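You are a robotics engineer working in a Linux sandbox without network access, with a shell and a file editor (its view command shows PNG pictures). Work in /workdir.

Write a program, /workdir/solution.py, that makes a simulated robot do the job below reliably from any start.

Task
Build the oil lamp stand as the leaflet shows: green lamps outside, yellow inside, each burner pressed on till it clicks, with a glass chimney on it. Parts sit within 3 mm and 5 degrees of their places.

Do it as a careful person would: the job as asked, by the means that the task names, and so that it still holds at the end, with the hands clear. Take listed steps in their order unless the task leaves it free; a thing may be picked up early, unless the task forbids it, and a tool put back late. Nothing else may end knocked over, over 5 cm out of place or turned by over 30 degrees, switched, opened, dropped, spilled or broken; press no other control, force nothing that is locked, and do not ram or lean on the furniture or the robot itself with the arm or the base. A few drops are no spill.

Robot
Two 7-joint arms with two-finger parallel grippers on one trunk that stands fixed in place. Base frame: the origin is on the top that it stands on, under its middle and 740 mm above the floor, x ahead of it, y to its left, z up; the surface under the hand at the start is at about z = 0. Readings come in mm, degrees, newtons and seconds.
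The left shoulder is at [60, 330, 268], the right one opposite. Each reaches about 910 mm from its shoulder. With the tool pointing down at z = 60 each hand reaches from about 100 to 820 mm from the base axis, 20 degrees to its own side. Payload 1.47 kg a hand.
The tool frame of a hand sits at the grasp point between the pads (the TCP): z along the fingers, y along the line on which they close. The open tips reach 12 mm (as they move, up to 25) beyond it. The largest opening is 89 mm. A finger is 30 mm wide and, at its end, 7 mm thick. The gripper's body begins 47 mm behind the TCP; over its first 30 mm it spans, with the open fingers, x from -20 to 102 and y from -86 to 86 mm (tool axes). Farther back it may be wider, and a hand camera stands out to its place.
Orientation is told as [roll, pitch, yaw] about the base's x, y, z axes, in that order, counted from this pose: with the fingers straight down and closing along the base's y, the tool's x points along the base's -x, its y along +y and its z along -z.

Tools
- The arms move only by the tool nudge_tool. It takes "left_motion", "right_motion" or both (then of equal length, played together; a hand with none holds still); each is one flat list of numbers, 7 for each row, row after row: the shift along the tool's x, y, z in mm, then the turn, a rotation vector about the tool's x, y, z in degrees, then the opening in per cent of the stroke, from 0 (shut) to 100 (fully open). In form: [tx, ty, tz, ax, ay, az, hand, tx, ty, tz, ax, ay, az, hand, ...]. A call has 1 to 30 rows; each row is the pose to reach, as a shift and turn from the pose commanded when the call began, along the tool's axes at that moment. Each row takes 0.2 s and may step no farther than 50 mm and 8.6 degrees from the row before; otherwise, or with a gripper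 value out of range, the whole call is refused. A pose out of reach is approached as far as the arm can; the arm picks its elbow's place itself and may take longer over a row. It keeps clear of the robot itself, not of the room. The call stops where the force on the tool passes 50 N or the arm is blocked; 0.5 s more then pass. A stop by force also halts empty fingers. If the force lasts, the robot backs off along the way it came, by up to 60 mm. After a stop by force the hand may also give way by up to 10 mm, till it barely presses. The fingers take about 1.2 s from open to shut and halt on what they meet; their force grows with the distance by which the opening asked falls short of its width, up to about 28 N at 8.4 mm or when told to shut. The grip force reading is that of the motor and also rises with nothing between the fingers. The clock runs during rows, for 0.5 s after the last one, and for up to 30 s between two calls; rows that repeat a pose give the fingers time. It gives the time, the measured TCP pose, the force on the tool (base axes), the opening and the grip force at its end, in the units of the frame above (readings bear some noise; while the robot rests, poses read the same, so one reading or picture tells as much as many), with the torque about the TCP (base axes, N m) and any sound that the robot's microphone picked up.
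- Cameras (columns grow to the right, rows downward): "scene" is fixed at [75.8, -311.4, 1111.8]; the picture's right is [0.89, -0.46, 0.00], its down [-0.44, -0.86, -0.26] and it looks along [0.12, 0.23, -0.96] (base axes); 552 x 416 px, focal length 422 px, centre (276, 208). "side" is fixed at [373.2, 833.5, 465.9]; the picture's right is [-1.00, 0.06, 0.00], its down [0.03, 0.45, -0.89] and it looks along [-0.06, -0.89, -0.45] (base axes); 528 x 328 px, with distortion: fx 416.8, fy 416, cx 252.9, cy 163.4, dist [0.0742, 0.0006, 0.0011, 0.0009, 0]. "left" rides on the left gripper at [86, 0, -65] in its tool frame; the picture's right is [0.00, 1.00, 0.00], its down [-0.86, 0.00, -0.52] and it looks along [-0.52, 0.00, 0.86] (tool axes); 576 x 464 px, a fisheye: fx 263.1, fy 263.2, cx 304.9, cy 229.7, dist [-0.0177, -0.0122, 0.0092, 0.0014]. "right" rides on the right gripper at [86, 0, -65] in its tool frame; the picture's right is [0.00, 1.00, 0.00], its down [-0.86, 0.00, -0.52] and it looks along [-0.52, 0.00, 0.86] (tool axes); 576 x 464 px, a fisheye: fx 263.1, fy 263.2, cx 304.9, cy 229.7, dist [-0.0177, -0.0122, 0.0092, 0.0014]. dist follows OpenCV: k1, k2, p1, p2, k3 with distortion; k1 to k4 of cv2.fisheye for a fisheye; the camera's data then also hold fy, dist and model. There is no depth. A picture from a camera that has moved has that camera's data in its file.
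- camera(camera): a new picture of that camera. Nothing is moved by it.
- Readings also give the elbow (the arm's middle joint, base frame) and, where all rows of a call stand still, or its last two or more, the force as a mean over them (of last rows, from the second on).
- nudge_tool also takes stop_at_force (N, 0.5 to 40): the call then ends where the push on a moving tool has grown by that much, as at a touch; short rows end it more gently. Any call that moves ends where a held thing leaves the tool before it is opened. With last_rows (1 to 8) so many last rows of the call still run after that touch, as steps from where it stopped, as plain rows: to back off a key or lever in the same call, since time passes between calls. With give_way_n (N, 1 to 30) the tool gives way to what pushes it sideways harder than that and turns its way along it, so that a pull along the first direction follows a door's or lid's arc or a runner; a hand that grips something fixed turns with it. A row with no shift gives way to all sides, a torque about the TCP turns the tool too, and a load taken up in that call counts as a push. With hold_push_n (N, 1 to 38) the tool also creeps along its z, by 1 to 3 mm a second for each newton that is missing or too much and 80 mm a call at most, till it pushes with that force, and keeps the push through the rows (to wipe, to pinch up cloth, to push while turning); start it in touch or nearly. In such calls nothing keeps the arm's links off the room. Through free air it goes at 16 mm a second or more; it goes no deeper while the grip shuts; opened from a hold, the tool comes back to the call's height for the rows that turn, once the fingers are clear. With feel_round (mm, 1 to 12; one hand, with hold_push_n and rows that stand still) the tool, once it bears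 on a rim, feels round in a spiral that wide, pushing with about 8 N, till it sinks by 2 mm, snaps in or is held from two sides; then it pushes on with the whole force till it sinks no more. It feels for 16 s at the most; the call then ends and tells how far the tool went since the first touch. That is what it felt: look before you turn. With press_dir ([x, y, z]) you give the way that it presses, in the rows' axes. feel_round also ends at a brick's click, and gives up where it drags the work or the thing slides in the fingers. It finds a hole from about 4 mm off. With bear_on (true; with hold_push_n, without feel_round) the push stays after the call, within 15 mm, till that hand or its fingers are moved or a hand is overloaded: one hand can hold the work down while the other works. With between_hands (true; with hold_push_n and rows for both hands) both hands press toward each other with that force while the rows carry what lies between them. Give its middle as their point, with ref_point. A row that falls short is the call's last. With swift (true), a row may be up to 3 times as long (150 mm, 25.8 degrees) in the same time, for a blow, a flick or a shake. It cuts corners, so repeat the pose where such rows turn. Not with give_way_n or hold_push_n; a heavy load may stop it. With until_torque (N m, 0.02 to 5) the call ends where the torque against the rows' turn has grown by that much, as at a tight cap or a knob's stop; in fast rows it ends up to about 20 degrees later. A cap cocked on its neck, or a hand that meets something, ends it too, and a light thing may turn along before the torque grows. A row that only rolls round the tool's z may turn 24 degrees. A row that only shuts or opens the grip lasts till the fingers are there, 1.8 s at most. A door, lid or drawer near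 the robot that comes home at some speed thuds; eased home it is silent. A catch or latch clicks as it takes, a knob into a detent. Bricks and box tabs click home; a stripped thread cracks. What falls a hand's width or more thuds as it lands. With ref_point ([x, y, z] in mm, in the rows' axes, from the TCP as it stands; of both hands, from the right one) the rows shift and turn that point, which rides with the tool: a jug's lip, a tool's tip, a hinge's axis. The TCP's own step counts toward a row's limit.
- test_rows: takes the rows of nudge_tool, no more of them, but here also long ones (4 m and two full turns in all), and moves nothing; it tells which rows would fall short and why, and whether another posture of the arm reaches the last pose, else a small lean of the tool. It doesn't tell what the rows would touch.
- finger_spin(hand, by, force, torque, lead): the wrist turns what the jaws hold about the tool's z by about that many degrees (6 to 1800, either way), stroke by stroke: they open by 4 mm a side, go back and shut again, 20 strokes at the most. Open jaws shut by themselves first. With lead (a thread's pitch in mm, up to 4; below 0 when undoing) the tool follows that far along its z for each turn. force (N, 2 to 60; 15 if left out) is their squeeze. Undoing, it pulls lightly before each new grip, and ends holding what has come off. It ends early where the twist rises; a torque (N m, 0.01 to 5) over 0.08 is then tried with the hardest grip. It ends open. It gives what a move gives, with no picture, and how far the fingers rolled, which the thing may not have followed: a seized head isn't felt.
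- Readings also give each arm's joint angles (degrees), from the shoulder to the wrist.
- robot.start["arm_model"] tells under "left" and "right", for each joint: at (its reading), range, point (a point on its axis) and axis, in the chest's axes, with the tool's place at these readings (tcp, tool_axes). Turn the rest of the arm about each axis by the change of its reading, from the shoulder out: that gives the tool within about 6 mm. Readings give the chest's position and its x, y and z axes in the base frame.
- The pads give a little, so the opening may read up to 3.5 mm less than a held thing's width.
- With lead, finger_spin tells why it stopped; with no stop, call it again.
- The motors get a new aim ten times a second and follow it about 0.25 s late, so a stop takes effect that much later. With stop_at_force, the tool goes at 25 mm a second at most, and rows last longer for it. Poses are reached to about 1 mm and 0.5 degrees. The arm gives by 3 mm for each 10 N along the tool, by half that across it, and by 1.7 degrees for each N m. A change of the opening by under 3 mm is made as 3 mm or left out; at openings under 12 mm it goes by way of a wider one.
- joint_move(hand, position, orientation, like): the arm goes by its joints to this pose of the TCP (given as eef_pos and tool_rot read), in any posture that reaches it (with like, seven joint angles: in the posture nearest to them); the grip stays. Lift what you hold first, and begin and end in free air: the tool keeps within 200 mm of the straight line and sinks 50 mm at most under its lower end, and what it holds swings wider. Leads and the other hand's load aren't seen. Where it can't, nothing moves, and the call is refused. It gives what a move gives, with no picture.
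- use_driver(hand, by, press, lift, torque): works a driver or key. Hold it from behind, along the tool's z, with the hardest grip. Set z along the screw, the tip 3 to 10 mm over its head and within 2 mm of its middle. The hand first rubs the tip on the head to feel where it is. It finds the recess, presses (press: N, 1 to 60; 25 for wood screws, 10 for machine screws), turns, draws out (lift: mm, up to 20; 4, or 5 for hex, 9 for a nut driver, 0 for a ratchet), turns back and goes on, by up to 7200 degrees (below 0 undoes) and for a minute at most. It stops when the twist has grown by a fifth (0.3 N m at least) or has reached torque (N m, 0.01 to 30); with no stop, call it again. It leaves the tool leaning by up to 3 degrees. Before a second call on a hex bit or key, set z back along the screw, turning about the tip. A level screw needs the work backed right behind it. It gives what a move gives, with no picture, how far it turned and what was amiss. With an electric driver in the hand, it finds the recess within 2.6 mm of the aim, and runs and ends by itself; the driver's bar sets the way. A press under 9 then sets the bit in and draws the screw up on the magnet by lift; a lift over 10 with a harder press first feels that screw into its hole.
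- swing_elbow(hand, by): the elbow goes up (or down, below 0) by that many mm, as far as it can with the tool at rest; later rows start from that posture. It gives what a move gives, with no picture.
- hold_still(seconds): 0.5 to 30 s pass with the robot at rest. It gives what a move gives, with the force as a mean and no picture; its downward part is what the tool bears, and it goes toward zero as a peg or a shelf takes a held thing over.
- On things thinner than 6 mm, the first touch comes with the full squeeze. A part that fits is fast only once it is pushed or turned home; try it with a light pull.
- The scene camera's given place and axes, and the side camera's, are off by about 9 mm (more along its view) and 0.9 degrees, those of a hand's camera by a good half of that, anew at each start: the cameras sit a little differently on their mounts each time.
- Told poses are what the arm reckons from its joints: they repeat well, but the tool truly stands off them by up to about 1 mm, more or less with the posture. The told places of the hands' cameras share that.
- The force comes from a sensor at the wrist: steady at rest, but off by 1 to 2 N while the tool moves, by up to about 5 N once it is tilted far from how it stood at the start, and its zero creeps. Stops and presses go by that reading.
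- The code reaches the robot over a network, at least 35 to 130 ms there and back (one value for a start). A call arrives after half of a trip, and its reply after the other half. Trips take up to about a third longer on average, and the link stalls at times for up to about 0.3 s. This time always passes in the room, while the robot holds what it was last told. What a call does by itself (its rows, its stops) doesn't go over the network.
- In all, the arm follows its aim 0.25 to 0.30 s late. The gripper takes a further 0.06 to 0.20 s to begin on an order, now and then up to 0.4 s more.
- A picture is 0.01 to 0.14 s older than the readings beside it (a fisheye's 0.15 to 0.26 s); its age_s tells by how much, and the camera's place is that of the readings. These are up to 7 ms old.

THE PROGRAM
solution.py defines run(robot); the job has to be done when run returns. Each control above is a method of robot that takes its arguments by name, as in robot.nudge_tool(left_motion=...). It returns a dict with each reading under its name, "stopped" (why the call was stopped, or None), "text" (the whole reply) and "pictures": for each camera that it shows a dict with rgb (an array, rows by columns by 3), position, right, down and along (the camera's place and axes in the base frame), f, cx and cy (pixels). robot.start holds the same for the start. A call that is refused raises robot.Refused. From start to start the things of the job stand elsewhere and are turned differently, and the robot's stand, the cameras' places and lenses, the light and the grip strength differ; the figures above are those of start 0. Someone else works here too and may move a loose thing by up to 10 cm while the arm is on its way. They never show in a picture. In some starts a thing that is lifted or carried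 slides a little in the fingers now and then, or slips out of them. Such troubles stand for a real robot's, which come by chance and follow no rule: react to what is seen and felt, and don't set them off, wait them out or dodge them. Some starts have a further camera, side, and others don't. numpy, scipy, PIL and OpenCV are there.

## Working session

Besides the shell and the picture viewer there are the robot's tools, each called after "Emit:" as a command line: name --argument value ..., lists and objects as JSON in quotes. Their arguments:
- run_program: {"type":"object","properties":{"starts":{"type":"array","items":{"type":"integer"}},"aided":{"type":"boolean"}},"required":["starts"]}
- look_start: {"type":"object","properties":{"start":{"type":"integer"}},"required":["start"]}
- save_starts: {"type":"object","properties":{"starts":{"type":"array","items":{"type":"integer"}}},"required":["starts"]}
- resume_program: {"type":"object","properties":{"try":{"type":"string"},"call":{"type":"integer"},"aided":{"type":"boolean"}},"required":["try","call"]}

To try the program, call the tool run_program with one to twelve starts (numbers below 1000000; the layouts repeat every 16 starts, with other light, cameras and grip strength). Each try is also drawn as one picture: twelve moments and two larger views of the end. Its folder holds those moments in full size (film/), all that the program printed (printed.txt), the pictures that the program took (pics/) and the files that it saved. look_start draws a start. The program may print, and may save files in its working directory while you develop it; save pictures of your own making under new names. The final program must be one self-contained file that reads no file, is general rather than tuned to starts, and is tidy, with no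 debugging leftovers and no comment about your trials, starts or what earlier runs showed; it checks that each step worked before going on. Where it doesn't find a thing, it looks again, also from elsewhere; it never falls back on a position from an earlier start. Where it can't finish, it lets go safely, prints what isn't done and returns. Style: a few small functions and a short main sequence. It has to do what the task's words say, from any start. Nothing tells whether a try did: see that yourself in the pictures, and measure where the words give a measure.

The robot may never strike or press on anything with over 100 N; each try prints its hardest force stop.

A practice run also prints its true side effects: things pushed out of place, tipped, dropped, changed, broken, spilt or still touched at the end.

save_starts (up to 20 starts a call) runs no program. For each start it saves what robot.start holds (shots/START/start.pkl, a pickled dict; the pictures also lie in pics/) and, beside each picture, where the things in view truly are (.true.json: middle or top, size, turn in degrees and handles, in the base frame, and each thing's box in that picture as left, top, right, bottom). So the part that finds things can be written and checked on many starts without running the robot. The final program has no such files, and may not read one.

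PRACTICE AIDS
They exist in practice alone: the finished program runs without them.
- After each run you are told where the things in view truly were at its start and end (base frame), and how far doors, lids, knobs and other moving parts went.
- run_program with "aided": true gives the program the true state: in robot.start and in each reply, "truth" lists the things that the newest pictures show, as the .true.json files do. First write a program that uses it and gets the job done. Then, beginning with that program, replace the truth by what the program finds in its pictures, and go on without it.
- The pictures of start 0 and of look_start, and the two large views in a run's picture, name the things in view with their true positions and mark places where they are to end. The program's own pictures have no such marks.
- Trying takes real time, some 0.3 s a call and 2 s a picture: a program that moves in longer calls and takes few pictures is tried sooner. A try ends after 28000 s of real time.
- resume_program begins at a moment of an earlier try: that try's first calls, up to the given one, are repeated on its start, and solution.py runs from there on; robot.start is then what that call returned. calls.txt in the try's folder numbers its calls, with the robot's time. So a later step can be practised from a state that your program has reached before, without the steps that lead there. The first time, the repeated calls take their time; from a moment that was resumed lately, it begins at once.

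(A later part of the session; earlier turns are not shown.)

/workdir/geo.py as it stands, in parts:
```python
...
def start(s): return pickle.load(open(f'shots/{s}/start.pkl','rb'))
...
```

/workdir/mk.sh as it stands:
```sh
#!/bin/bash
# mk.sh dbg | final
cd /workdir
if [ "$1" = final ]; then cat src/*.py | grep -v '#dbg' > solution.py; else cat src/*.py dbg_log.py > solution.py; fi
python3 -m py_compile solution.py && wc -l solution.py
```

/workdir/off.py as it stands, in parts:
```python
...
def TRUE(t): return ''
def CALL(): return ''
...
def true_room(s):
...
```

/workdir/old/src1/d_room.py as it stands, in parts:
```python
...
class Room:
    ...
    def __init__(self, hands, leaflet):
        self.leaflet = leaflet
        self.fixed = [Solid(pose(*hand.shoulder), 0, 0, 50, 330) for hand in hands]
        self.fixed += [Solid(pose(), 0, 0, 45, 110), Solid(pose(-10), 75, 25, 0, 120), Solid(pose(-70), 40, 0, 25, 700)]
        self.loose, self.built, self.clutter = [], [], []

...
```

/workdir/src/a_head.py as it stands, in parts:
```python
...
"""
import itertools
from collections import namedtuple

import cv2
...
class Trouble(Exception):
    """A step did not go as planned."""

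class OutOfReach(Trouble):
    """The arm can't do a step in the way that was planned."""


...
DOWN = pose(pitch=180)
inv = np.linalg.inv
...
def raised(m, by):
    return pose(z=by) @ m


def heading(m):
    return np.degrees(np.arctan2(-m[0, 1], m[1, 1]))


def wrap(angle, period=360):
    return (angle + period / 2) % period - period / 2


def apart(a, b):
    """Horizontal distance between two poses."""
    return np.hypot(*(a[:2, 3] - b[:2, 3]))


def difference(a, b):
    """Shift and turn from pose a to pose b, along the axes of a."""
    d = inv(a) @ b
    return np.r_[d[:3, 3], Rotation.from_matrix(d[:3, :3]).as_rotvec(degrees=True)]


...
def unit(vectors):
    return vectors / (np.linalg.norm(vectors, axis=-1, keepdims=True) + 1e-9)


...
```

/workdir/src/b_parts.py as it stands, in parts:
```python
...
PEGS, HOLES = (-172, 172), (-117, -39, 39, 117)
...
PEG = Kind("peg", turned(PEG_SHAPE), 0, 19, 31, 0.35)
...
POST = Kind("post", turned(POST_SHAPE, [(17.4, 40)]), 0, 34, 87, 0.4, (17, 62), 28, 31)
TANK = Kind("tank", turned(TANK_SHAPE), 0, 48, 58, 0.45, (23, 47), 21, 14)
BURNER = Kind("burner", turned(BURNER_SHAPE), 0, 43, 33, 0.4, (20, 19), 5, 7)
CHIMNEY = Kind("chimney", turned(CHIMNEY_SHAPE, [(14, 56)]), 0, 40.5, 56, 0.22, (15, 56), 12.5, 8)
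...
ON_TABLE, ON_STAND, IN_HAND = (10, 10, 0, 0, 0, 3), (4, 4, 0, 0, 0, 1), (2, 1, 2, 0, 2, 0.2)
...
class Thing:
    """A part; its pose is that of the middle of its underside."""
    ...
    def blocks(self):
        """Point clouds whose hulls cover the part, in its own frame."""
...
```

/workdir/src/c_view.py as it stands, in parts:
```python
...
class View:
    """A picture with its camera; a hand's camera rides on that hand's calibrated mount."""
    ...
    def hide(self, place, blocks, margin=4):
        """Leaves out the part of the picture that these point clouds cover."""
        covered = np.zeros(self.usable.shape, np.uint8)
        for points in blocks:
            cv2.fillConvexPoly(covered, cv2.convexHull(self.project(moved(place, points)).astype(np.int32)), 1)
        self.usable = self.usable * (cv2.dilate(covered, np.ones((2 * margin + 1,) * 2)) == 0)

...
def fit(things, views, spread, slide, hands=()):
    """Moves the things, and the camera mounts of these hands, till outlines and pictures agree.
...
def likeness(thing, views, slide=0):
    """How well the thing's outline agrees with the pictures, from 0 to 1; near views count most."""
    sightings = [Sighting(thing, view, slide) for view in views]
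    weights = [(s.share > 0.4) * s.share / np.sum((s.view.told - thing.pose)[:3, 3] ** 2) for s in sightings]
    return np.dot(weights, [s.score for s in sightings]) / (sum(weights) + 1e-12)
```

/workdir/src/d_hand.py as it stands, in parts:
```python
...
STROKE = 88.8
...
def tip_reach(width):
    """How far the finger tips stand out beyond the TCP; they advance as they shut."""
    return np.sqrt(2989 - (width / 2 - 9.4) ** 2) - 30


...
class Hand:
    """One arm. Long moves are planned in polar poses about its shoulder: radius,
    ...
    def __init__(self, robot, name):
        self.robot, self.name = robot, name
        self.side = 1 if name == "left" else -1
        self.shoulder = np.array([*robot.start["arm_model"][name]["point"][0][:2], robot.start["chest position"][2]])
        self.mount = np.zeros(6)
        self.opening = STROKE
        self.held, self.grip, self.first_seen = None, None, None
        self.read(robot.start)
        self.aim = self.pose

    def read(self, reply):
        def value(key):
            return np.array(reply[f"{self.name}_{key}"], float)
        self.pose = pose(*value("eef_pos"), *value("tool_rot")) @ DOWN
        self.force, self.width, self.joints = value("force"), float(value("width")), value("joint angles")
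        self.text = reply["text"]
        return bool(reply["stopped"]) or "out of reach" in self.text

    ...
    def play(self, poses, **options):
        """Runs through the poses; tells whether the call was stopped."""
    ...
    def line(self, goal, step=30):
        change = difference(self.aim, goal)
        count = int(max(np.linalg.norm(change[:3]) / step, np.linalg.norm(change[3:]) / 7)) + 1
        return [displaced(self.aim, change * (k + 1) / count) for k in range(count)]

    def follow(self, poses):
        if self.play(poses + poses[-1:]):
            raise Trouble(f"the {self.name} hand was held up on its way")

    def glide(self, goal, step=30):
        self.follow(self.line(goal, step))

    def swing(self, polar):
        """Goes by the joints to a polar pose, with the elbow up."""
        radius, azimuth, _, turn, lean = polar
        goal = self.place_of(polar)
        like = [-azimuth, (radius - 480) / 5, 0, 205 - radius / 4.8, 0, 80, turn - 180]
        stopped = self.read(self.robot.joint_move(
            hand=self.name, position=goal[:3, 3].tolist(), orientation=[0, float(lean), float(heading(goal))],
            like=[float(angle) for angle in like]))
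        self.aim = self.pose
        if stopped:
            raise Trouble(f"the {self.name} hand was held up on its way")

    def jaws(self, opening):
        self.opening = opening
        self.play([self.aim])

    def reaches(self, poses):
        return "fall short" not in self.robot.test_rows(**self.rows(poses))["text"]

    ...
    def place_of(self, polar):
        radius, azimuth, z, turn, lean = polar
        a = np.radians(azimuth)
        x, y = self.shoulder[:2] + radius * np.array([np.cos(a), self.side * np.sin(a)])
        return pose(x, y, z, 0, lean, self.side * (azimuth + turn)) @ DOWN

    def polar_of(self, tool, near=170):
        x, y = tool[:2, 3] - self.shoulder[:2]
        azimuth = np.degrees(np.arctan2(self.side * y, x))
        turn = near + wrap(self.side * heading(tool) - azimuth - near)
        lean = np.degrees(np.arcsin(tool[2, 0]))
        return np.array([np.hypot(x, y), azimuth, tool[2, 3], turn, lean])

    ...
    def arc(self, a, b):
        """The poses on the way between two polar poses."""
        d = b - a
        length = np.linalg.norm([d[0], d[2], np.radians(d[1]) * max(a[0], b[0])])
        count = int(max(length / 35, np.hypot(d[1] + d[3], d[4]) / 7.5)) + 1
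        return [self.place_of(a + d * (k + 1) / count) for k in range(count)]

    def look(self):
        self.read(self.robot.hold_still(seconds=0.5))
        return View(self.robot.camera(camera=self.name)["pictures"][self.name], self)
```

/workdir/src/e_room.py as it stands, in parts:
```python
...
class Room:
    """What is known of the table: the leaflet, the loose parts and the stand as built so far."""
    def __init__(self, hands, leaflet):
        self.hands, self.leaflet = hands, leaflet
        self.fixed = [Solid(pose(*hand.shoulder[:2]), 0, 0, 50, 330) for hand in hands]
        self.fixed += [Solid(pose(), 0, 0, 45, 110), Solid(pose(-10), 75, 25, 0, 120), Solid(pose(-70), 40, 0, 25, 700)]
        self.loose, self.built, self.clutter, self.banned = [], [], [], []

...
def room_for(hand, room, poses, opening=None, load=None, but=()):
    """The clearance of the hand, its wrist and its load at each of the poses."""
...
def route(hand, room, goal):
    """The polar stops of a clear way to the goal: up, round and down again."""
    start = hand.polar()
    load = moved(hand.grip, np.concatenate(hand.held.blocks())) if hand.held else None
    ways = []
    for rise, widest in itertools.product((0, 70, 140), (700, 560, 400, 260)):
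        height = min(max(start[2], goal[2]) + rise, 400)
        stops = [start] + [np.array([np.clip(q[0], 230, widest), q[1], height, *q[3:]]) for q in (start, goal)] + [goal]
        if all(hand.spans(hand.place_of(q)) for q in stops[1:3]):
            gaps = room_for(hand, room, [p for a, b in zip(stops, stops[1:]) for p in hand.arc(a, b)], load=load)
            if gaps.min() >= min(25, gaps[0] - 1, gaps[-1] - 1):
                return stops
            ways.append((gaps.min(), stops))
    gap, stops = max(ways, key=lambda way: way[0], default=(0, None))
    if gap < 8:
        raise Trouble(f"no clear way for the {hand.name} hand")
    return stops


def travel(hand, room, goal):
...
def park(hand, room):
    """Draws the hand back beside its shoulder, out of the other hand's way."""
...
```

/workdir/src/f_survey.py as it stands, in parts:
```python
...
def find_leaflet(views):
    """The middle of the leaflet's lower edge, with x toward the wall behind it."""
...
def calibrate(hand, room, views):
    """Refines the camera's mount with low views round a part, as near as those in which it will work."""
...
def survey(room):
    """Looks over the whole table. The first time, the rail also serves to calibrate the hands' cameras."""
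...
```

```bash
cd /workdir && cp -r src old/src_v1 && python3 - <<'EOF'
import re
def sub(f,a,b,cnt=1):
    s=open(f).read(); assert a in s,(f,a); open(f,'w').write(s.replace(a,b,cnt))
sub('src/a_head.py','''class OutOfReach(Trouble):
    """The arm can't do a step in the way that was planned."""''','''class NoWay(Trouble):
    """The arm can't get to a place in the way that was planned."""''')
sub('src/d_hand.py','''        self.held, self.grip, self.first_seen = None, None, None
''','''        self.held, self.grip, self.first_seen, self.clicked = None, None, None, False
''')
sub('src/d_hand.py','''        self.text = reply["text"]
        return bool(reply["stopped"]) or "out of reach" in self.text''','''        self.clicked |= bool(re.search(r"heard:.*(snap|click)", reply["text"]))
        return bool(reply["stopped"]) or "out of reach" in reply["text"]''')
sub('src/a_head.py','import itertools\n','import itertools\nimport re\n')
sub('src/d_hand.py','''        stopped = self.read(self.robot.joint_move(
            hand=self.name, position=goal[:3, 3].tolist(), orientation=[0, float(lean), float(heading(goal))],
            like=[float(angle) for angle in like]))
        self.aim = self.pose
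''','''        try:
            stopped = self.read(self.robot.joint_move(
                hand=self.name, position=goal[:3, 3].tolist(), orientation=[0, float(lean), float(heading(goal))],
                like=[float(angle) for angle in like]))
        except self.robot.Refused:
            return self.follow(self.arc(self.polar(), polar))
        self.aim = self.pose
''')
sub('src/e_room.py','''self.loose, self.built, self.clutter, self.banned = [], [], [], []''','''self.loose, self.built, self.clutter = [], [], []''')
sub('src/e_room.py','''raise Trouble(f"no clear way''','''raise NoWay(f"no clear way''')
sub('src/e_room.py','''    for rise, widest in itertools.product((0, 70, 140), (700, 560, 400, 260)):
        height = min(max(start[2], goal[2]) + rise, 400)
''','''    for rise, widest in itertools.product((0, 70, 140, -70), (700, 560, 400, 260)):
        height = min(max(start[2], goal[2]) + rise, 400)
''')
EOF
cat > src/g_build.py <<'EOF'
# ---------------------------------------------------------------- planning a move

LEANS = (0, 15, -15, 30, -30)


class Slot:
    """A place for a part: on one support, across two, or with none on the bare table."""

    def __init__(self, kind, supports, offset, colour=None):
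        self.kind, self.supports, self.offset, self.colour = kind, supports, offset, colour

    def pose(self):
        if not self.supports:
            return self.offset
        seats = [support.pose @ self.offset for support in self.supports]
        if len(seats) == 1:
            return pose(*seats[0][:3, 3])
        a, b = (seat[:3, 3] for seat in seats)
        return pose(*(a + b) / 2, yaw=np.degrees(np.arctan2(b[1] - a[1], b[0] - a[0])))


def empty_slots(room):
    """The places that can be filled now, in the leaflet's order and from left to right."""
    def built(kind):
        return sorted((thing for thing in room.built if thing.kind is kind), key=lambda thing: -thing.pose[1, 3])

    slots = [Slot(POST, [peg], pose()) for peg in built(PEG)]
    slots += [Slot(RAIL, posts, pose(z=62)) for posts in itertools.combinations(built(POST), 2)]
    slots += [Slot(TANK, [rail], pose(x, 0, 2), "green" if abs(x) > 80 else "yellow")
              for rail in built(RAIL) for x in sorted(HOLES, key=lambda x: -x * rail.pose[1, 0])]
    slots += [Slot(BURNER, [tank], pose(z=51.5)) for tank in built(TANK)]
    slots += [Slot(CHIMNEY, [burner], pose(z=11)) for burner in built(BURNER)]
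    return [slot for slot in slots if all(apart(thing.pose, slot.pose()) > 20 for thing in built(slot.kind))]


def grip_pose(kind, place, yaw, lean):
    """The tool's pose when it holds an upright part at this place."""
    height = kind.tips + 15 * abs(np.sin(np.radians(lean))) + 10 * np.cos(np.radians(lean))
    return pose(*place[:3, 3] + (0, 0, height), 0, lean, yaw) @ DOWN @ pose(z=10 - tip_reach(kind.width))


def way_to_take(hand, kind, tool):
    """From the pose that looks at a loose part down to the grip."""
    return [raised(tool, height) for height in (110, 70, 30, 0)]


def way_to_put(hand, kind, tool):
    """From the pose that looks past the held part at its seat down to the seat."""
    polar = hand.polar_of(tool)
    if kind is RAIL:
        lookout = polar + (0, 0, 150, 90 if polar[3] < 170 else -90, 0)
        return [hand.place_of(lookout), *hand.arc(lookout, polar + (0, 0, 150, 0, 0))[2::3], raised(tool, 60), tool]
    above = raised(tool, kind.height + 25)
    return [pose(*-40 * unit(tool[:2, 0])) @ above, above, raised(tool, 30), tool]


def rated_ways(hand, room, kind, place, lean, way, margin, but):
    """The (cost, poses) of each way to hold a part at this place, the roomiest first."""
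    found = []
    for yaw in heading(place) + np.arange(0, 360, 180 if kind.length else 15):
        poses = way(hand, kind, grip_pose(kind, place, yaw, lean))
        radius, _, _, turn, _ = hand.polar_of(poses[-1])
        if 5 < turn < 335 and all(map(hand.spans, poses)):
            gap = room_for(hand, room, poses, kind.width + 2 * margin, but=but).min()
            if gap > 3:
                found.append((60 / min(gap, 30) + abs(turn - 110) / 200 + radius / 500 + max(radius - 620, 0) / 12, poses))
    return sorted(found, key=lambda rated: rated[0])


def takes(hand, room, thing, lean):
    return rated_ways(hand, room, thing.kind, thing.pose, lean, way_to_take, 10, [thing])


def puts(hand, room, thing, slot, lean):
    return rated_ways(hand, room, thing.kind, slot.pose(), lean, way_to_put, 5, [thing, *slot.supports])


def plans(room, thing, slot):
    """The (hand, lean) with which the thing can be both taken and put in the slot, the easiest first."""
    found = []
    for lean, hand in itertools.product(LEANS, room.hands):
        if len(found) < 2 or abs(lean) / 3 + 5 < min(cost for cost, _ in found):
            take = takes(hand, room, thing, lean)
            put = take and puts(hand, room, thing, slot, lean)
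            if put:
                found.append((abs(lean) / 3 + take[0][0] + put[0][0], (hand, lean)))
    print('  plans', [(round(c, 1), h.name, l) for c, (h, l) in found])  #dbg
    return [plan for _, plan in sorted(found, key=lambda rated: rated[0])]


# ---------------------------------------------------------------- taking and putting

def locate(thing, view, spread, slide):
    """Where a near view shows the thing; it must be about where it is expected."""
    seen = Thing(thing.kind, thing.pose)
    fit([seen], [view], spread, slide)
    print('    see', thing.kind.name, difference(thing.pose, seen.pose).round(1), round(likeness(seen, [view]), 2), TRUE(seen), CALL())  #dbg
    if likeness(seen, [view]) < 0.8 * thing.kind.faintest:
        raise Trouble(f"the {thing.kind.name} is not where it was")
    return seen.pose


def arrive(hand, room, ways):
    """Travels to the start of the first way that the arm can go through; gives the tool's heading at its end."""
    for _, poses in ways[:6]:
        try:
            travel(hand, room, hand.polar_of(poses[0]))
        except NoWay:
            continue
        if hand.reaches(poses):
            return heading(poses[-1])
    raise NoWay(f"the {hand.name} hand can't get there")


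def seen_in_hand(hand, view, slide):
    """The held part's pose in the tool frame, as a picture shows it."""
    return inv(view.tool) @ locate(Thing(hand.held.kind, view.tool @ hand.grip), view, IN_HAND, slide)


def take(hand, room, thing, lean):
    kind = thing.kind
    hand.opening = kind.width + 20
    yaw = arrive(hand, room, takes(hand, room, thing, lean))
    hand.jaws(kind.width + 20)
    thing.pose = locate(thing, hand.look(), ON_TABLE, 12)
    if kind.length:
        yaw += wrap(heading(thing.pose) - yaw, 180)
    tool = grip_pose(kind, thing.pose, yaw, lean)
    hand.glide(raised(tool, 70))
    if hand.play(hand.line(tool, 10) + [tool], stop_at_force=8):
        raise Trouble(f"something is in the way of the {kind.name}")
    hand.jaws(0)
    print('    grip', hand.width, hand.force, CALL())  #dbg
    if abs(hand.width - kind.width) > 4:
        raise Trouble(f"the {kind.name} is not in the {hand.name} hand")
    room.loose.remove(thing)
    hand.held, hand.grip, hand.clicked = thing, inv(hand.pose) @ pose(*thing.pose[:3, 3], yaw=heading(hand.pose)), False
    hand.grip[1, 3] = 0
    hand.first_seen = seen_in_hand(hand, hand.look(), 3)
    hand.glide(raised(tool, 110), 20)


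def aim_at(hand, room, slot, yaw):
    """One look tells whether the part has slid in the fingers and where its seat is; gives the tool's pose there."""
    thing, view = hand.held, hand.look()
    now_seen = seen_in_hand(hand, view, 8)
    print('    slid', difference(hand.first_seen, now_seen).round(1))  #dbg
    if np.linalg.norm(difference(hand.first_seen, now_seen) * (1, 1, 1, 0.4, 0.4, 0.4)) > 1.2:
        hand.grip, hand.first_seen = now_seen @ inv(hand.first_seen) @ hand.grip, now_seen
    view.hide(view.tool @ hand.grip, thing.blocks(), 6)
    for support in slot.supports:
        support.pose = locate(support, view, ON_STAND, 8)
    place = slot.pose()
    if thing.kind.length:
        yaw += wrap(heading(place) - yaw, 180)
    return pose(*place[:3, 3], yaw=yaw) @ inv(hand.grip)


def push(hand, force, rows, **how):
    """Pushes straight down; unless told otherwise the hand gives way sideways, so the stand is not shoved."""
    hand.play([hand.aim] * rows, hold_push_n=force, press_dir=(-hand.aim[2, :3]).tolist(), **how or {"give_way_n": 1})


def lower(hand, kind, tool):
    """Lowers the part till it bears; gives how far it has stayed above its seat."""
    def gap():
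        return hand.pose[2, 3] - tool[2, 3]

    hand.glide(raised(tool, kind.depth + 6), 15)
    hand.play(hand.line(raised(tool, -4), 3), stop_at_force=3)
    print('    touch', difference(tool, hand.pose).round(1), hand.force, CALL())  #dbg
    if gap() > 1.5:
        push(hand, 7, 6 + int(gap() / 2))
        print('    push', difference(tool, hand.pose).round(1), hand.force, CALL())  #dbg
    if gap() > 3:
        push(hand, 8, 5, feel_round=4)
        print('    felt', difference(tool, hand.pose).round(1), hand.force, CALL())  #dbg
    return gap()


def let_go(hand, rise):
    hand.jaws(hand.held.kind.width + 10)
    hand.held = None
    hand.glide(raised(hand.aim, rise), 20)


def click(hand, burner):
    """Presses on the burner's rim with both finger tips, harder and harder, till it clicks."""
    rim = pose(*burner.pose[:3, 3] + (0, 0, BURNER.rim[1]), yaw=heading(hand.aim)) @ DOWN @ pose(z=-tip_reach(33))
    hand.glide(raised(rim, 20))
    hand.jaws(33)
    hand.glide(raised(rim, 3), 10)
    for force in (10, 20, 29, 38, 38):
        if not hand.clicked:
            push(hand, force, 7)
            print('    press', force, difference(rim, hand.pose).round(1), hand.force, CALL())  #dbg
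    hand.opening = BURNER.width + 10
    hand.play(hand.line(raised(hand.aim, 60), 10))
    return hand.clicked


def put(hand, room, slot, lean):
    thing, kind = hand.held, hand.held.kind
    tool = aim_at(hand, room, slot, arrive(hand, room, puts(hand, room, thing, slot, lean)))
    hand.glide(raised(tool, hand.aim[2, 3] - tool[2, 3]))
    if lower(hand, kind, tool) > 3:
        raise Trouble(f"the {kind.name} doesn't go onto its seat")
    thing.pose = pose(*(hand.pose @ hand.grip)[:2, 3], slot.pose()[2, 3], yaw=heading(tool))
    (room.built if slot.supports else room.loose).append(thing)
    let_go(hand, 35 if kind is BURNER else kind.height + 45)
    if kind is BURNER and slot.supports and not click(hand, thing):
        raise Trouble("the burner doesn't click")
    locate(thing, hand.look(), (2, 2, 2, 2, 2, 0.5), 5)


def fill(room, slot):
    """Brings the first fitting part that can be handled, counted from the left, to the slot."""
    parts = [thing for thing in room.loose if thing.kind is slot.kind and thing.colour == slot.colour]
    for thing in sorted(parts, key=lambda thing: -thing.pose[1, 3]):
        print(thing.kind.name, thing.pose[:2, 3].round(), '->', slot.pose()[:3, 3].round(), CALL(), end='')  #dbg
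        for hand, lean in plans(room, thing, slot):
            for other in room.hands:
                if other is not hand:
                    park(other, room)
            try:
                take(hand, room, thing, lean)
            except NoWay:
                continue
            return put(hand, room, slot, lean)
    raise Trouble(f"no {slot.kind.name} can be brought to its place")


def free_hand(hand, room):
    """Gets the hand out of whatever it was doing; a part that it still holds goes back where it stood."""
    if hand.held and abs(hand.width - hand.held.kind.width) > 4:
        hand.held = None
    if not hand.held:
        hand.jaws(min(hand.width + 10, STROKE))
    hand.play(hand.line(raised(hand.aim, np.clip(260 - hand.aim[2, 3], 0, 100)), 15))
    if hand.held:
        put(hand, room, Slot(hand.held.kind, [], hand.held.pose), 15 * round(hand.polar()[4] / 15))


def build(room):
    for _ in range(4):
        try:
            while empty_slots(room):
                fill(room, empty_slots(room)[0])
            return
        except Trouble as trouble:
            print(f"Looking again: {trouble}.")
            for hand in room.hands:
                free_hand(hand, room)
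            survey(room)


def run(robot):
    hands = [Hand(robot, name) for name in ("left", "right")]
    pictures = robot.start["pictures"]
    room = Room(hands, find_leaflet([View(pictures["scene"])] + [View(pictures[hand.name], hand) for hand in hands]))
    views = survey(room)
    for hand in hands:
        calibrate(hand, room, views)
    build(room)
    for hand in hands:
        park(hand, room)


EOF
./mk.sh dbg; cat > t8.py <<'EOF'
from off import *
import off,io,contextlib
for s in map(int,sys.argv[1:]):
    room=true_room(s); out=[]; t=time.time()
    while empty_slots(room):
        slot=empty_slots(room)[0]
        parts=sorted([x for x in room.loose if x.kind is slot.kind],key=lambda x:-x.pose[1,3])
        if not parts: print(s,'missing',slot.kind.name); room.built.append(Thing(slot.kind,slot.pose())); continue
        for k,th in enumerate(parts):
            with contextlib.redirect_stdout(io.StringIO()): m=plans(room,th,slot)
            if m: break
        out.append(f"{th.kind.name[:2]}{'*'*k}:{m[0][0].name[0]}{m[0][1] or ''}" if m else f"{th.kind.name}{th.pose[:2,3]}->{slot.pose()[:2,3].round()}NONE")
        room.loose.remove(th); th.pose=slot.pose(); room.built.append(th)
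    print(s,' '.join(out),round(time.time()-t))
EOF
python3 t8.py 0 7 | cut -c1-200
```

```text
1038 solution.py
0 po:l po:r ra:r ta:l-15 ta:r ta:r ta:r15 bu:l bu:l bu:r bu:r ch:l ch:l ch:r-30 ch:r 4
7 po:l po:r ra:r ta:l-15 ta:l ta:r ta:r bu:l bu:l bu:r bu:r ch:l ch:l ch:r15 ch:r 4
```

Emit:
run_program --starts '[7,17,18,19]' --aided true

```text
start 7: the program ran to its end; ended at 428 s after 325 calls; force stops 0; side effects: none; picture: runs/018_start7/film.png
truly, at the start (base frame, mm): stand foot middle [368.0, -123.0, 30.0], turned -92.0 degrees; bamboo post middle [407.0, 264.0, 44.0], turned 65.0 degrees; bamboo post middle [486.0, -169.0, 44.0], turned -140.0 degrees; bamboo rail middle [202.0, -104.0, 8.0], turned 76.0 degrees; lamp tank middle [285.0, -443.0, 29.0], turned 69.0 degrees; lamp chimney middle [226.0, -369.0, 28.0], turned 84.0 degrees; lamp tank middle [231.0, 335.0, 29.0], turned 137.0 degrees; lamp chimney middle [326.0, 212.0, 28.0], turned 43.0 degrees; lamp tank middle [622.0, -431.0, 29.0], turned -56.0 degrees; lamp chimney middle [494.0, 143.0, 28.0], turned 155.0 degrees; lamp tank middle [497.0, 299.0, 29.0], turned 59.0 degrees; lamp chimney middle [294.0, -531.0, 28.0], turned -10.0 degrees; wick burner middle [88.0, 123.0, 17.0], turned 179.0 degrees; wick burner middle [479.0, -639.0, 17.0], turned 1.0 degrees; wick burner middle [184.0, 165.0, 17.0], turned -166.0 degrees; wick burner middle [490.0, -446.0, 17.0], turned 164.0 degrees
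truly, at the end (base frame, mm): stand foot middle [368.0, -123.0, 30.0], turned -92.0 degrees; bamboo post middle [372.0, 49.0, 72.0], turned 81.0 degrees; bamboo post middle [363.0, -295.0, 72.0], turned -154.0 degrees; bamboo rail middle [367.0, -123.0, 98.0], turned 89.0 degrees; lamp tank middle [285.0, -443.0, 29.0], turned 69.0 degrees; lamp chimney middle [226.0, -369.0, 28.0], turned 84.0 degrees; lamp tank middle [231.0, 335.0, 29.0], turned -163.0 degrees; lamp chimney middle [326.0, 212.0, 28.0], turned 43.0 degrees; lamp tank middle [622.0, -431.0, 29.0], turned -56.0 degrees; lamp chimney middle [494.0, 143.0, 28.0], turned 155.0 degrees; lamp tank middle [371.0, -6.0, 121.0], turned 44.0 degrees; lamp chimney middle [294.0, -531.0, 28.0], turned -10.0 degrees; wick burner middle [88.0, 123.0, 17.0], turned 179.0 degrees; wick burner middle [479.0, -639.0, 17.0], turned 1.0 degrees; wick burner middle [184.0, 165.0, 17.0], turned -166.0 degrees; wick burner middle [490.0, -446.0, 17.0], turned 164.0 degrees
e Trouble(f"the {thing.kind.name} is not where it was")
<run_path>.Trouble: the rail is not where it was

During handling of the above exception, another exception occurred:

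Traceback (most recent call last):
  File "solution.py", line 1034, in run
    try: _run(r)
         ~~~~^^^
  File "solution.py", line 997, in run
    build(room)
    ~~~~~^^^^^^
  File "solution.py", line 987, in build
    survey(room)
    ~~~~~~^^^^^^
  File "solution.py", line 728, in survey
    find_stand(views, room)
    ~~~~~~~~~~^^^^^^^^^^^^^
  File "solution.py", line 685, in find_stand
    raise Trouble("the foot is not to be seen")
<run_path>.Trouble: the foot is not to be seen

start 17: the program ran to its end; ended at 436 s after 305 calls; force stops 0; side effects: none; picture: runs/018_start17/film.png
truly, at the start (base frame, mm): stand foot middle [386.0, -16.0, 30.0], turned -84.0 degrees; bamboo post middle [516.0, -48.0, 44.0], turned -122.0 degrees; bamboo post middle [138.0, -432.0, 44.0], turned -83.0 degrees; bamboo rail middle [189.0, 12.0, 8.0], turned -99.0 degrees; lamp tank middle [255.0, -300.0, 29.0], turned 76.0 degrees; lamp chimney middle [164.0, -250.0, 28.0], turned -127.0 degrees; lamp tank middle [200.0, 272.0, 29.0], turned -16.0 degrees; lamp chimney middle [361.0, 413.0, 28.0], turned -175.0 degrees; lamp tank middle [325.0, -377.0, 29.0], turned -164.0 degrees; lamp chimney middle [497.0, 135.0, 28.0], turned -103.0 degrees; lamp tank middle [396.0, 319.0, 29.0], turned -171.0 degrees; lamp chimney middle [556.0, -298.0, 28.0], turned 75.0 degrees; wick burner middle [524.0, 22.0, 17.0], turned 87.0 degrees; wick burner middle [519.0, -157.0, 17.0], turned 169.0 degrees; wick burner middle [260.0, 368.0, 17.0], turned 154.0 degrees; wick burner middle [441.0, -332.0, 17.0], turned 130.0 degrees
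truly, at the end (base frame, mm): stand foot middle [386.0, -16.0, 30.0], turned -84.0 degrees; bamboo post middle [369.0, 154.0, 72.0], turned -122.0 degrees; bamboo post middle [403.0, -188.0, 72.0], turned 22.0 degrees; bamboo rail middle [386.0, -18.0, 98.0], turned -84.0 degrees; lamp tank middle [255.0, -300.0, 29.0], turned 76.0 degrees; lamp chimney middle [164.0, -250.0, 28.0], turned -127.0 degrees; lamp tank middle [200.0, 272.0, 29.0], turned -16.0 degrees; lamp chimney middle [361.0, 413.0, 28.0], turned -175.0 degrees; lamp tank middle [325.0, -377.0, 29.0], turned -164.0 degrees; lamp chimney middle [497.0, 135.0, 28.0], turned -103.0 degrees; lamp tank middle [374.0, 98.0, 121.0], turned 173.0 degrees; lamp chimney middle [556.0, -298.0, 28.0], turned 75.0 degrees; wick burner middle [524.0, 22.0, 17.0], turned 87.0 degrees; wick burner middle [519.0, -157.0, 17.0], turned 169.0 degrees; wick burner middle [260.0, 368.0, 17.0], turned 154.0 degrees; wick burner middle [441.0, -332.0, 17.0], turned 130.0 degrees
"the {self.name} hand was held up on its way")
<run_path>.Trouble: the right hand was held up on its way

During handling of the above exception, another exception occurred:

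Traceback (most recent call last):
  File "solution.py", line 1034, in run
    try: _run(r)
         ~~~~^^^
  File "solution.py", line 997, in run
    build(room)
    ~~~~~^^^^^^
  File "solution.py", line 987, in build
    survey(room)
    ~~~~~~^^^^^^
  File "solution.py", line 728, in survey
    find_stand(views, room)
    ~~~~~~~~~~^^^^^^^^^^^^^
  File "solution.py", line 685, in find_stand
    raise Trouble("the foot is not to be seen")
<run_path>.Trouble: the foot is not to be seen

start 18: the program ran to its end; ended at 1057 s after 756 calls; force stops 1, the hardest at 50 N; side effects: none; picture: runs/018_start18/film.png
truly, at the start (base frame, mm): stand foot middle [431.0, 32.0, 30.0], turned -84.0 degrees; bamboo post middle [547.0, 433.0, 44.0], turned -10.0 degrees; bamboo post middle [279.0, -121.0, 44.0], turned -63.0 degrees; bamboo rail middle [294.0, 127.0, 8.0], turned -91.0 degrees; lamp tank middle [514.0, -316.0, 29.0], turned -111.0 degrees; lamp chimney middle [494.0, -221.0, 28.0], turned -84.0 degrees; lamp tank middle [470.0, 293.0, 29.0], turned 141.0 degrees; lamp chimney middle [211.0, 380.0, 28.0], turned 91.0 degrees; lamp tank middle [176.0, -24.0, 29.0], turned -24.0 degrees; lamp chimney middle [122.0, 170.0, 28.0], turned -67.0 degrees; lamp tank middle [389.0, 600.0, 29.0], turned 157.0 degrees; lamp chimney middle [86.0, -224.0, 28.0], turned 108.0 degrees; wick burner middle [474.0, 489.0, 17.0], turned -154.0 degrees; wick burner middle [175.0, -404.0, 17.0], turned -90.0 degrees; wick burner middle [345.0, 441.0, 17.0], turned -158.0 degrees; wick burner middle [99.0, -121.0, 17.0], turned 43.0 degrees
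truly, at the end (base frame, mm): stand foot middle [431.0, 32.0, 30.0], turned -84.0 degrees; bamboo post middle [413.0, 204.0, 72.0], turned -40.0 degrees; bamboo post middle [449.0, -139.0, 72.0], turned -76.0 degrees; bamboo rail middle [432.0, 32.0, 98.0], turned -84.0 degrees; lamp tank middle [430.0, -128.0, 130.0], turned 143.0 degrees; lamp chimney middle [494.0, -221.0, 28.0], turned -84.0 degrees; lamp tank middle [577.0, 63.0, 29.0], turned 25.0 degrees; lamp chimney middle [211.0, 380.0, 28.0], turned 91.0 degrees; lamp tank middle [524.0, -80.0, 24.0], turned 96.0 degrees; lamp chimney middle [122.0, 170.0, 28.0], turned -67.0 degrees; lamp tank middle [419.0, 148.0, 121.0], turned 100.0 degrees; lamp chimney middle [86.0, -224.0, 28.0], turned 108.0 degrees; wick burner middle [419.0, 148.0, 160.0], turned 163.0 degrees; wick burner middle [175.0, -404.0, 17.0], turned -90.0 degrees; wick burner middle [348.0, 441.0, 17.0], turned -156.0 degrees; wick burner middle [99.0, -121.0, 17.0], turned 43.0 degrees
-0.  -0.6  0.  -1.4  0. ]
    see tank [-4.3  3.2  0.  -0.  -0.  -0. ] 0.14 err[  6.6 -81.4   0. ] tilt 0 [666 t=943]
Looking again: the tank is not where it was.
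    see burner [-0.5  0.1 -0.8 -0.   2.4 -0. ] 0.69 err[-0.9  0.5 -1. ] tilt 0 [673 t=952]
    slid [ 0.1  0.  -0.1 -0.   0.5  0. ]
    touch [0.4 0.  0.4 0.1 0.  0.2] [0.7 0.2 0.4] [676 t=957]
    see burner [-0.4 -0.4 -0.3 -0.3 -0.4 -0. ] 0.77 err[ 0.4  0.4 -0.8] tilt 0 [680 t=961]
  foot [431.6  32.6] 96.1 0.34 err[ 0.6  0.6 -0.5] tilt 0
tay 577 63 0.78, bu  348 441 0.63, bu  100 -121 0.60, bu  175 -404 0.59, ch  211 380 0.39, ch  123 170 0.34, ch  520 -77 0.32, ch  494 -221 0.31, ch  86 -225 0.28,

start 19: the program ran to its end; ended at 866 s after 617 calls; force stops 0; side effects: none; picture: runs/018_start19/film.png
truly, at the start (base frame, mm): stand foot middle [417.0, -248.0, 30.0], turned -91.0 degrees; bamboo post middle [285.0, -110.0, 44.0], turned -117.0 degrees; bamboo post middle [411.0, -617.0, 44.0], turned 17.0 degrees; bamboo rail middle [192.0, -264.0, 8.0], turned -89.0 degrees; lamp tank middle [228.0, -509.0, 29.0], turned -117.0 degrees; lamp chimney middle [115.0, -462.0, 28.0], turned 149.0 degrees; lamp tank middle [413.0, 163.0, 29.0], turned -88.0 degrees; lamp chimney middle [559.0, 54.0, 28.0], turned 123.0 degrees; lamp tank middle [425.0, -523.0, 29.0], turned 102.0 degrees; lamp chimney middle [324.0, 191.0, 28.0], turned -7.0 degrees; lamp tank middle [536.0, -69.0, 29.0], turned -158.0 degrees; lamp chimney middle [155.0, -601.0, 28.0], turned 83.0 degrees; wick burner middle [208.0, 27.0, 17.0], turned -67.0 degrees; wick burner middle [351.0, -506.0, 17.0], turned -121.0 degrees; wick burner middle [185.0, 100.0, 17.0], turned 107.0 degrees; wick burner middle [511.0, -282.0, 17.0], turned 88.0 degrees
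truly, at the end (base frame, mm): stand foot middle [417.0, -248.0, 30.0], turned -91.0 degrees; bamboo post middle [420.0, -75.0, 72.0], turned -132.0 degrees; bamboo post middle [415.0, -420.0, 72.0], turned 32.0 degrees; bamboo rail middle [418.0, -248.0, 98.0], turned -91.0 degrees; lamp tank middle [228.0, -509.0, 29.0], turned -117.0 degrees; lamp chimney middle [115.0, -462.0, 28.0], turned 149.0 degrees; lamp tank middle [413.0, 163.0, 29.0], turned -88.0 degrees; lamp chimney middle [559.0, 54.0, 28.0], turned 123.0 degrees; lamp tank middle [425.0, -523.0, 29.0], turned 102.0 degrees; lamp chimney middle [324.0, 191.0, 28.0], turned -7.0 degrees; lamp tank middle [537.0, -69.0, 29.0], turned -99.0 degrees; lamp chimney middle [155.0, -601.0, 28.0], turned 83.0 degrees; wick burner middle [208.0, 27.0, 17.0], turned -67.0 degrees; wick burner middle [351.0, -506.0, 17.0], turned -121.0 degrees; wick burner middle [185.0, 100.0, 17.0], turned 107.0 degrees; wick burner middle [511.0, -282.0, 17.0], turned 88.0 degrees
  -0.   0.  -0.1] 0.0 err[-0.2  0.4  0. ] tilt 0 [527 t=754]
Looking again: the rail is not where it was.
    see tank [ 1.4  0.3  0.6 -0.  -1.  -0. ] 0.67 err[0.9 0.2 0.7] tilt 0 [535 t=762]
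    slid [ 0.6 -0.   0.3 -0.  -0.7 -0. ]
    touch [-0.   0.3  0.  -0.   0.1  0. ] [0.  0.1 0.8] [538 t=768]
    see tank [ 2.   0.4 -0.4  0.5 -1.   0. ] 0.73 err[ 1.4 -0.2 -0.4] tilt 0 [542 t=772]
  foot [ 417.7 -247.9] 89.2 0.33 err[ 0.7  0.1 -0.5] tilt 0
tay 413 163 0.82, tay 425 -523 0.77, tag 229 -508 0.70, tag 538 -68 0.69, bu  209 27 0.69, bu  186 100 0.66, bu  351 -506 0.60, bu  511 -282 0.56, ch  156 -601 0.46, ch  324 191 0.44, ch  116 -462 0.40, ch  559 54 0.38,
```

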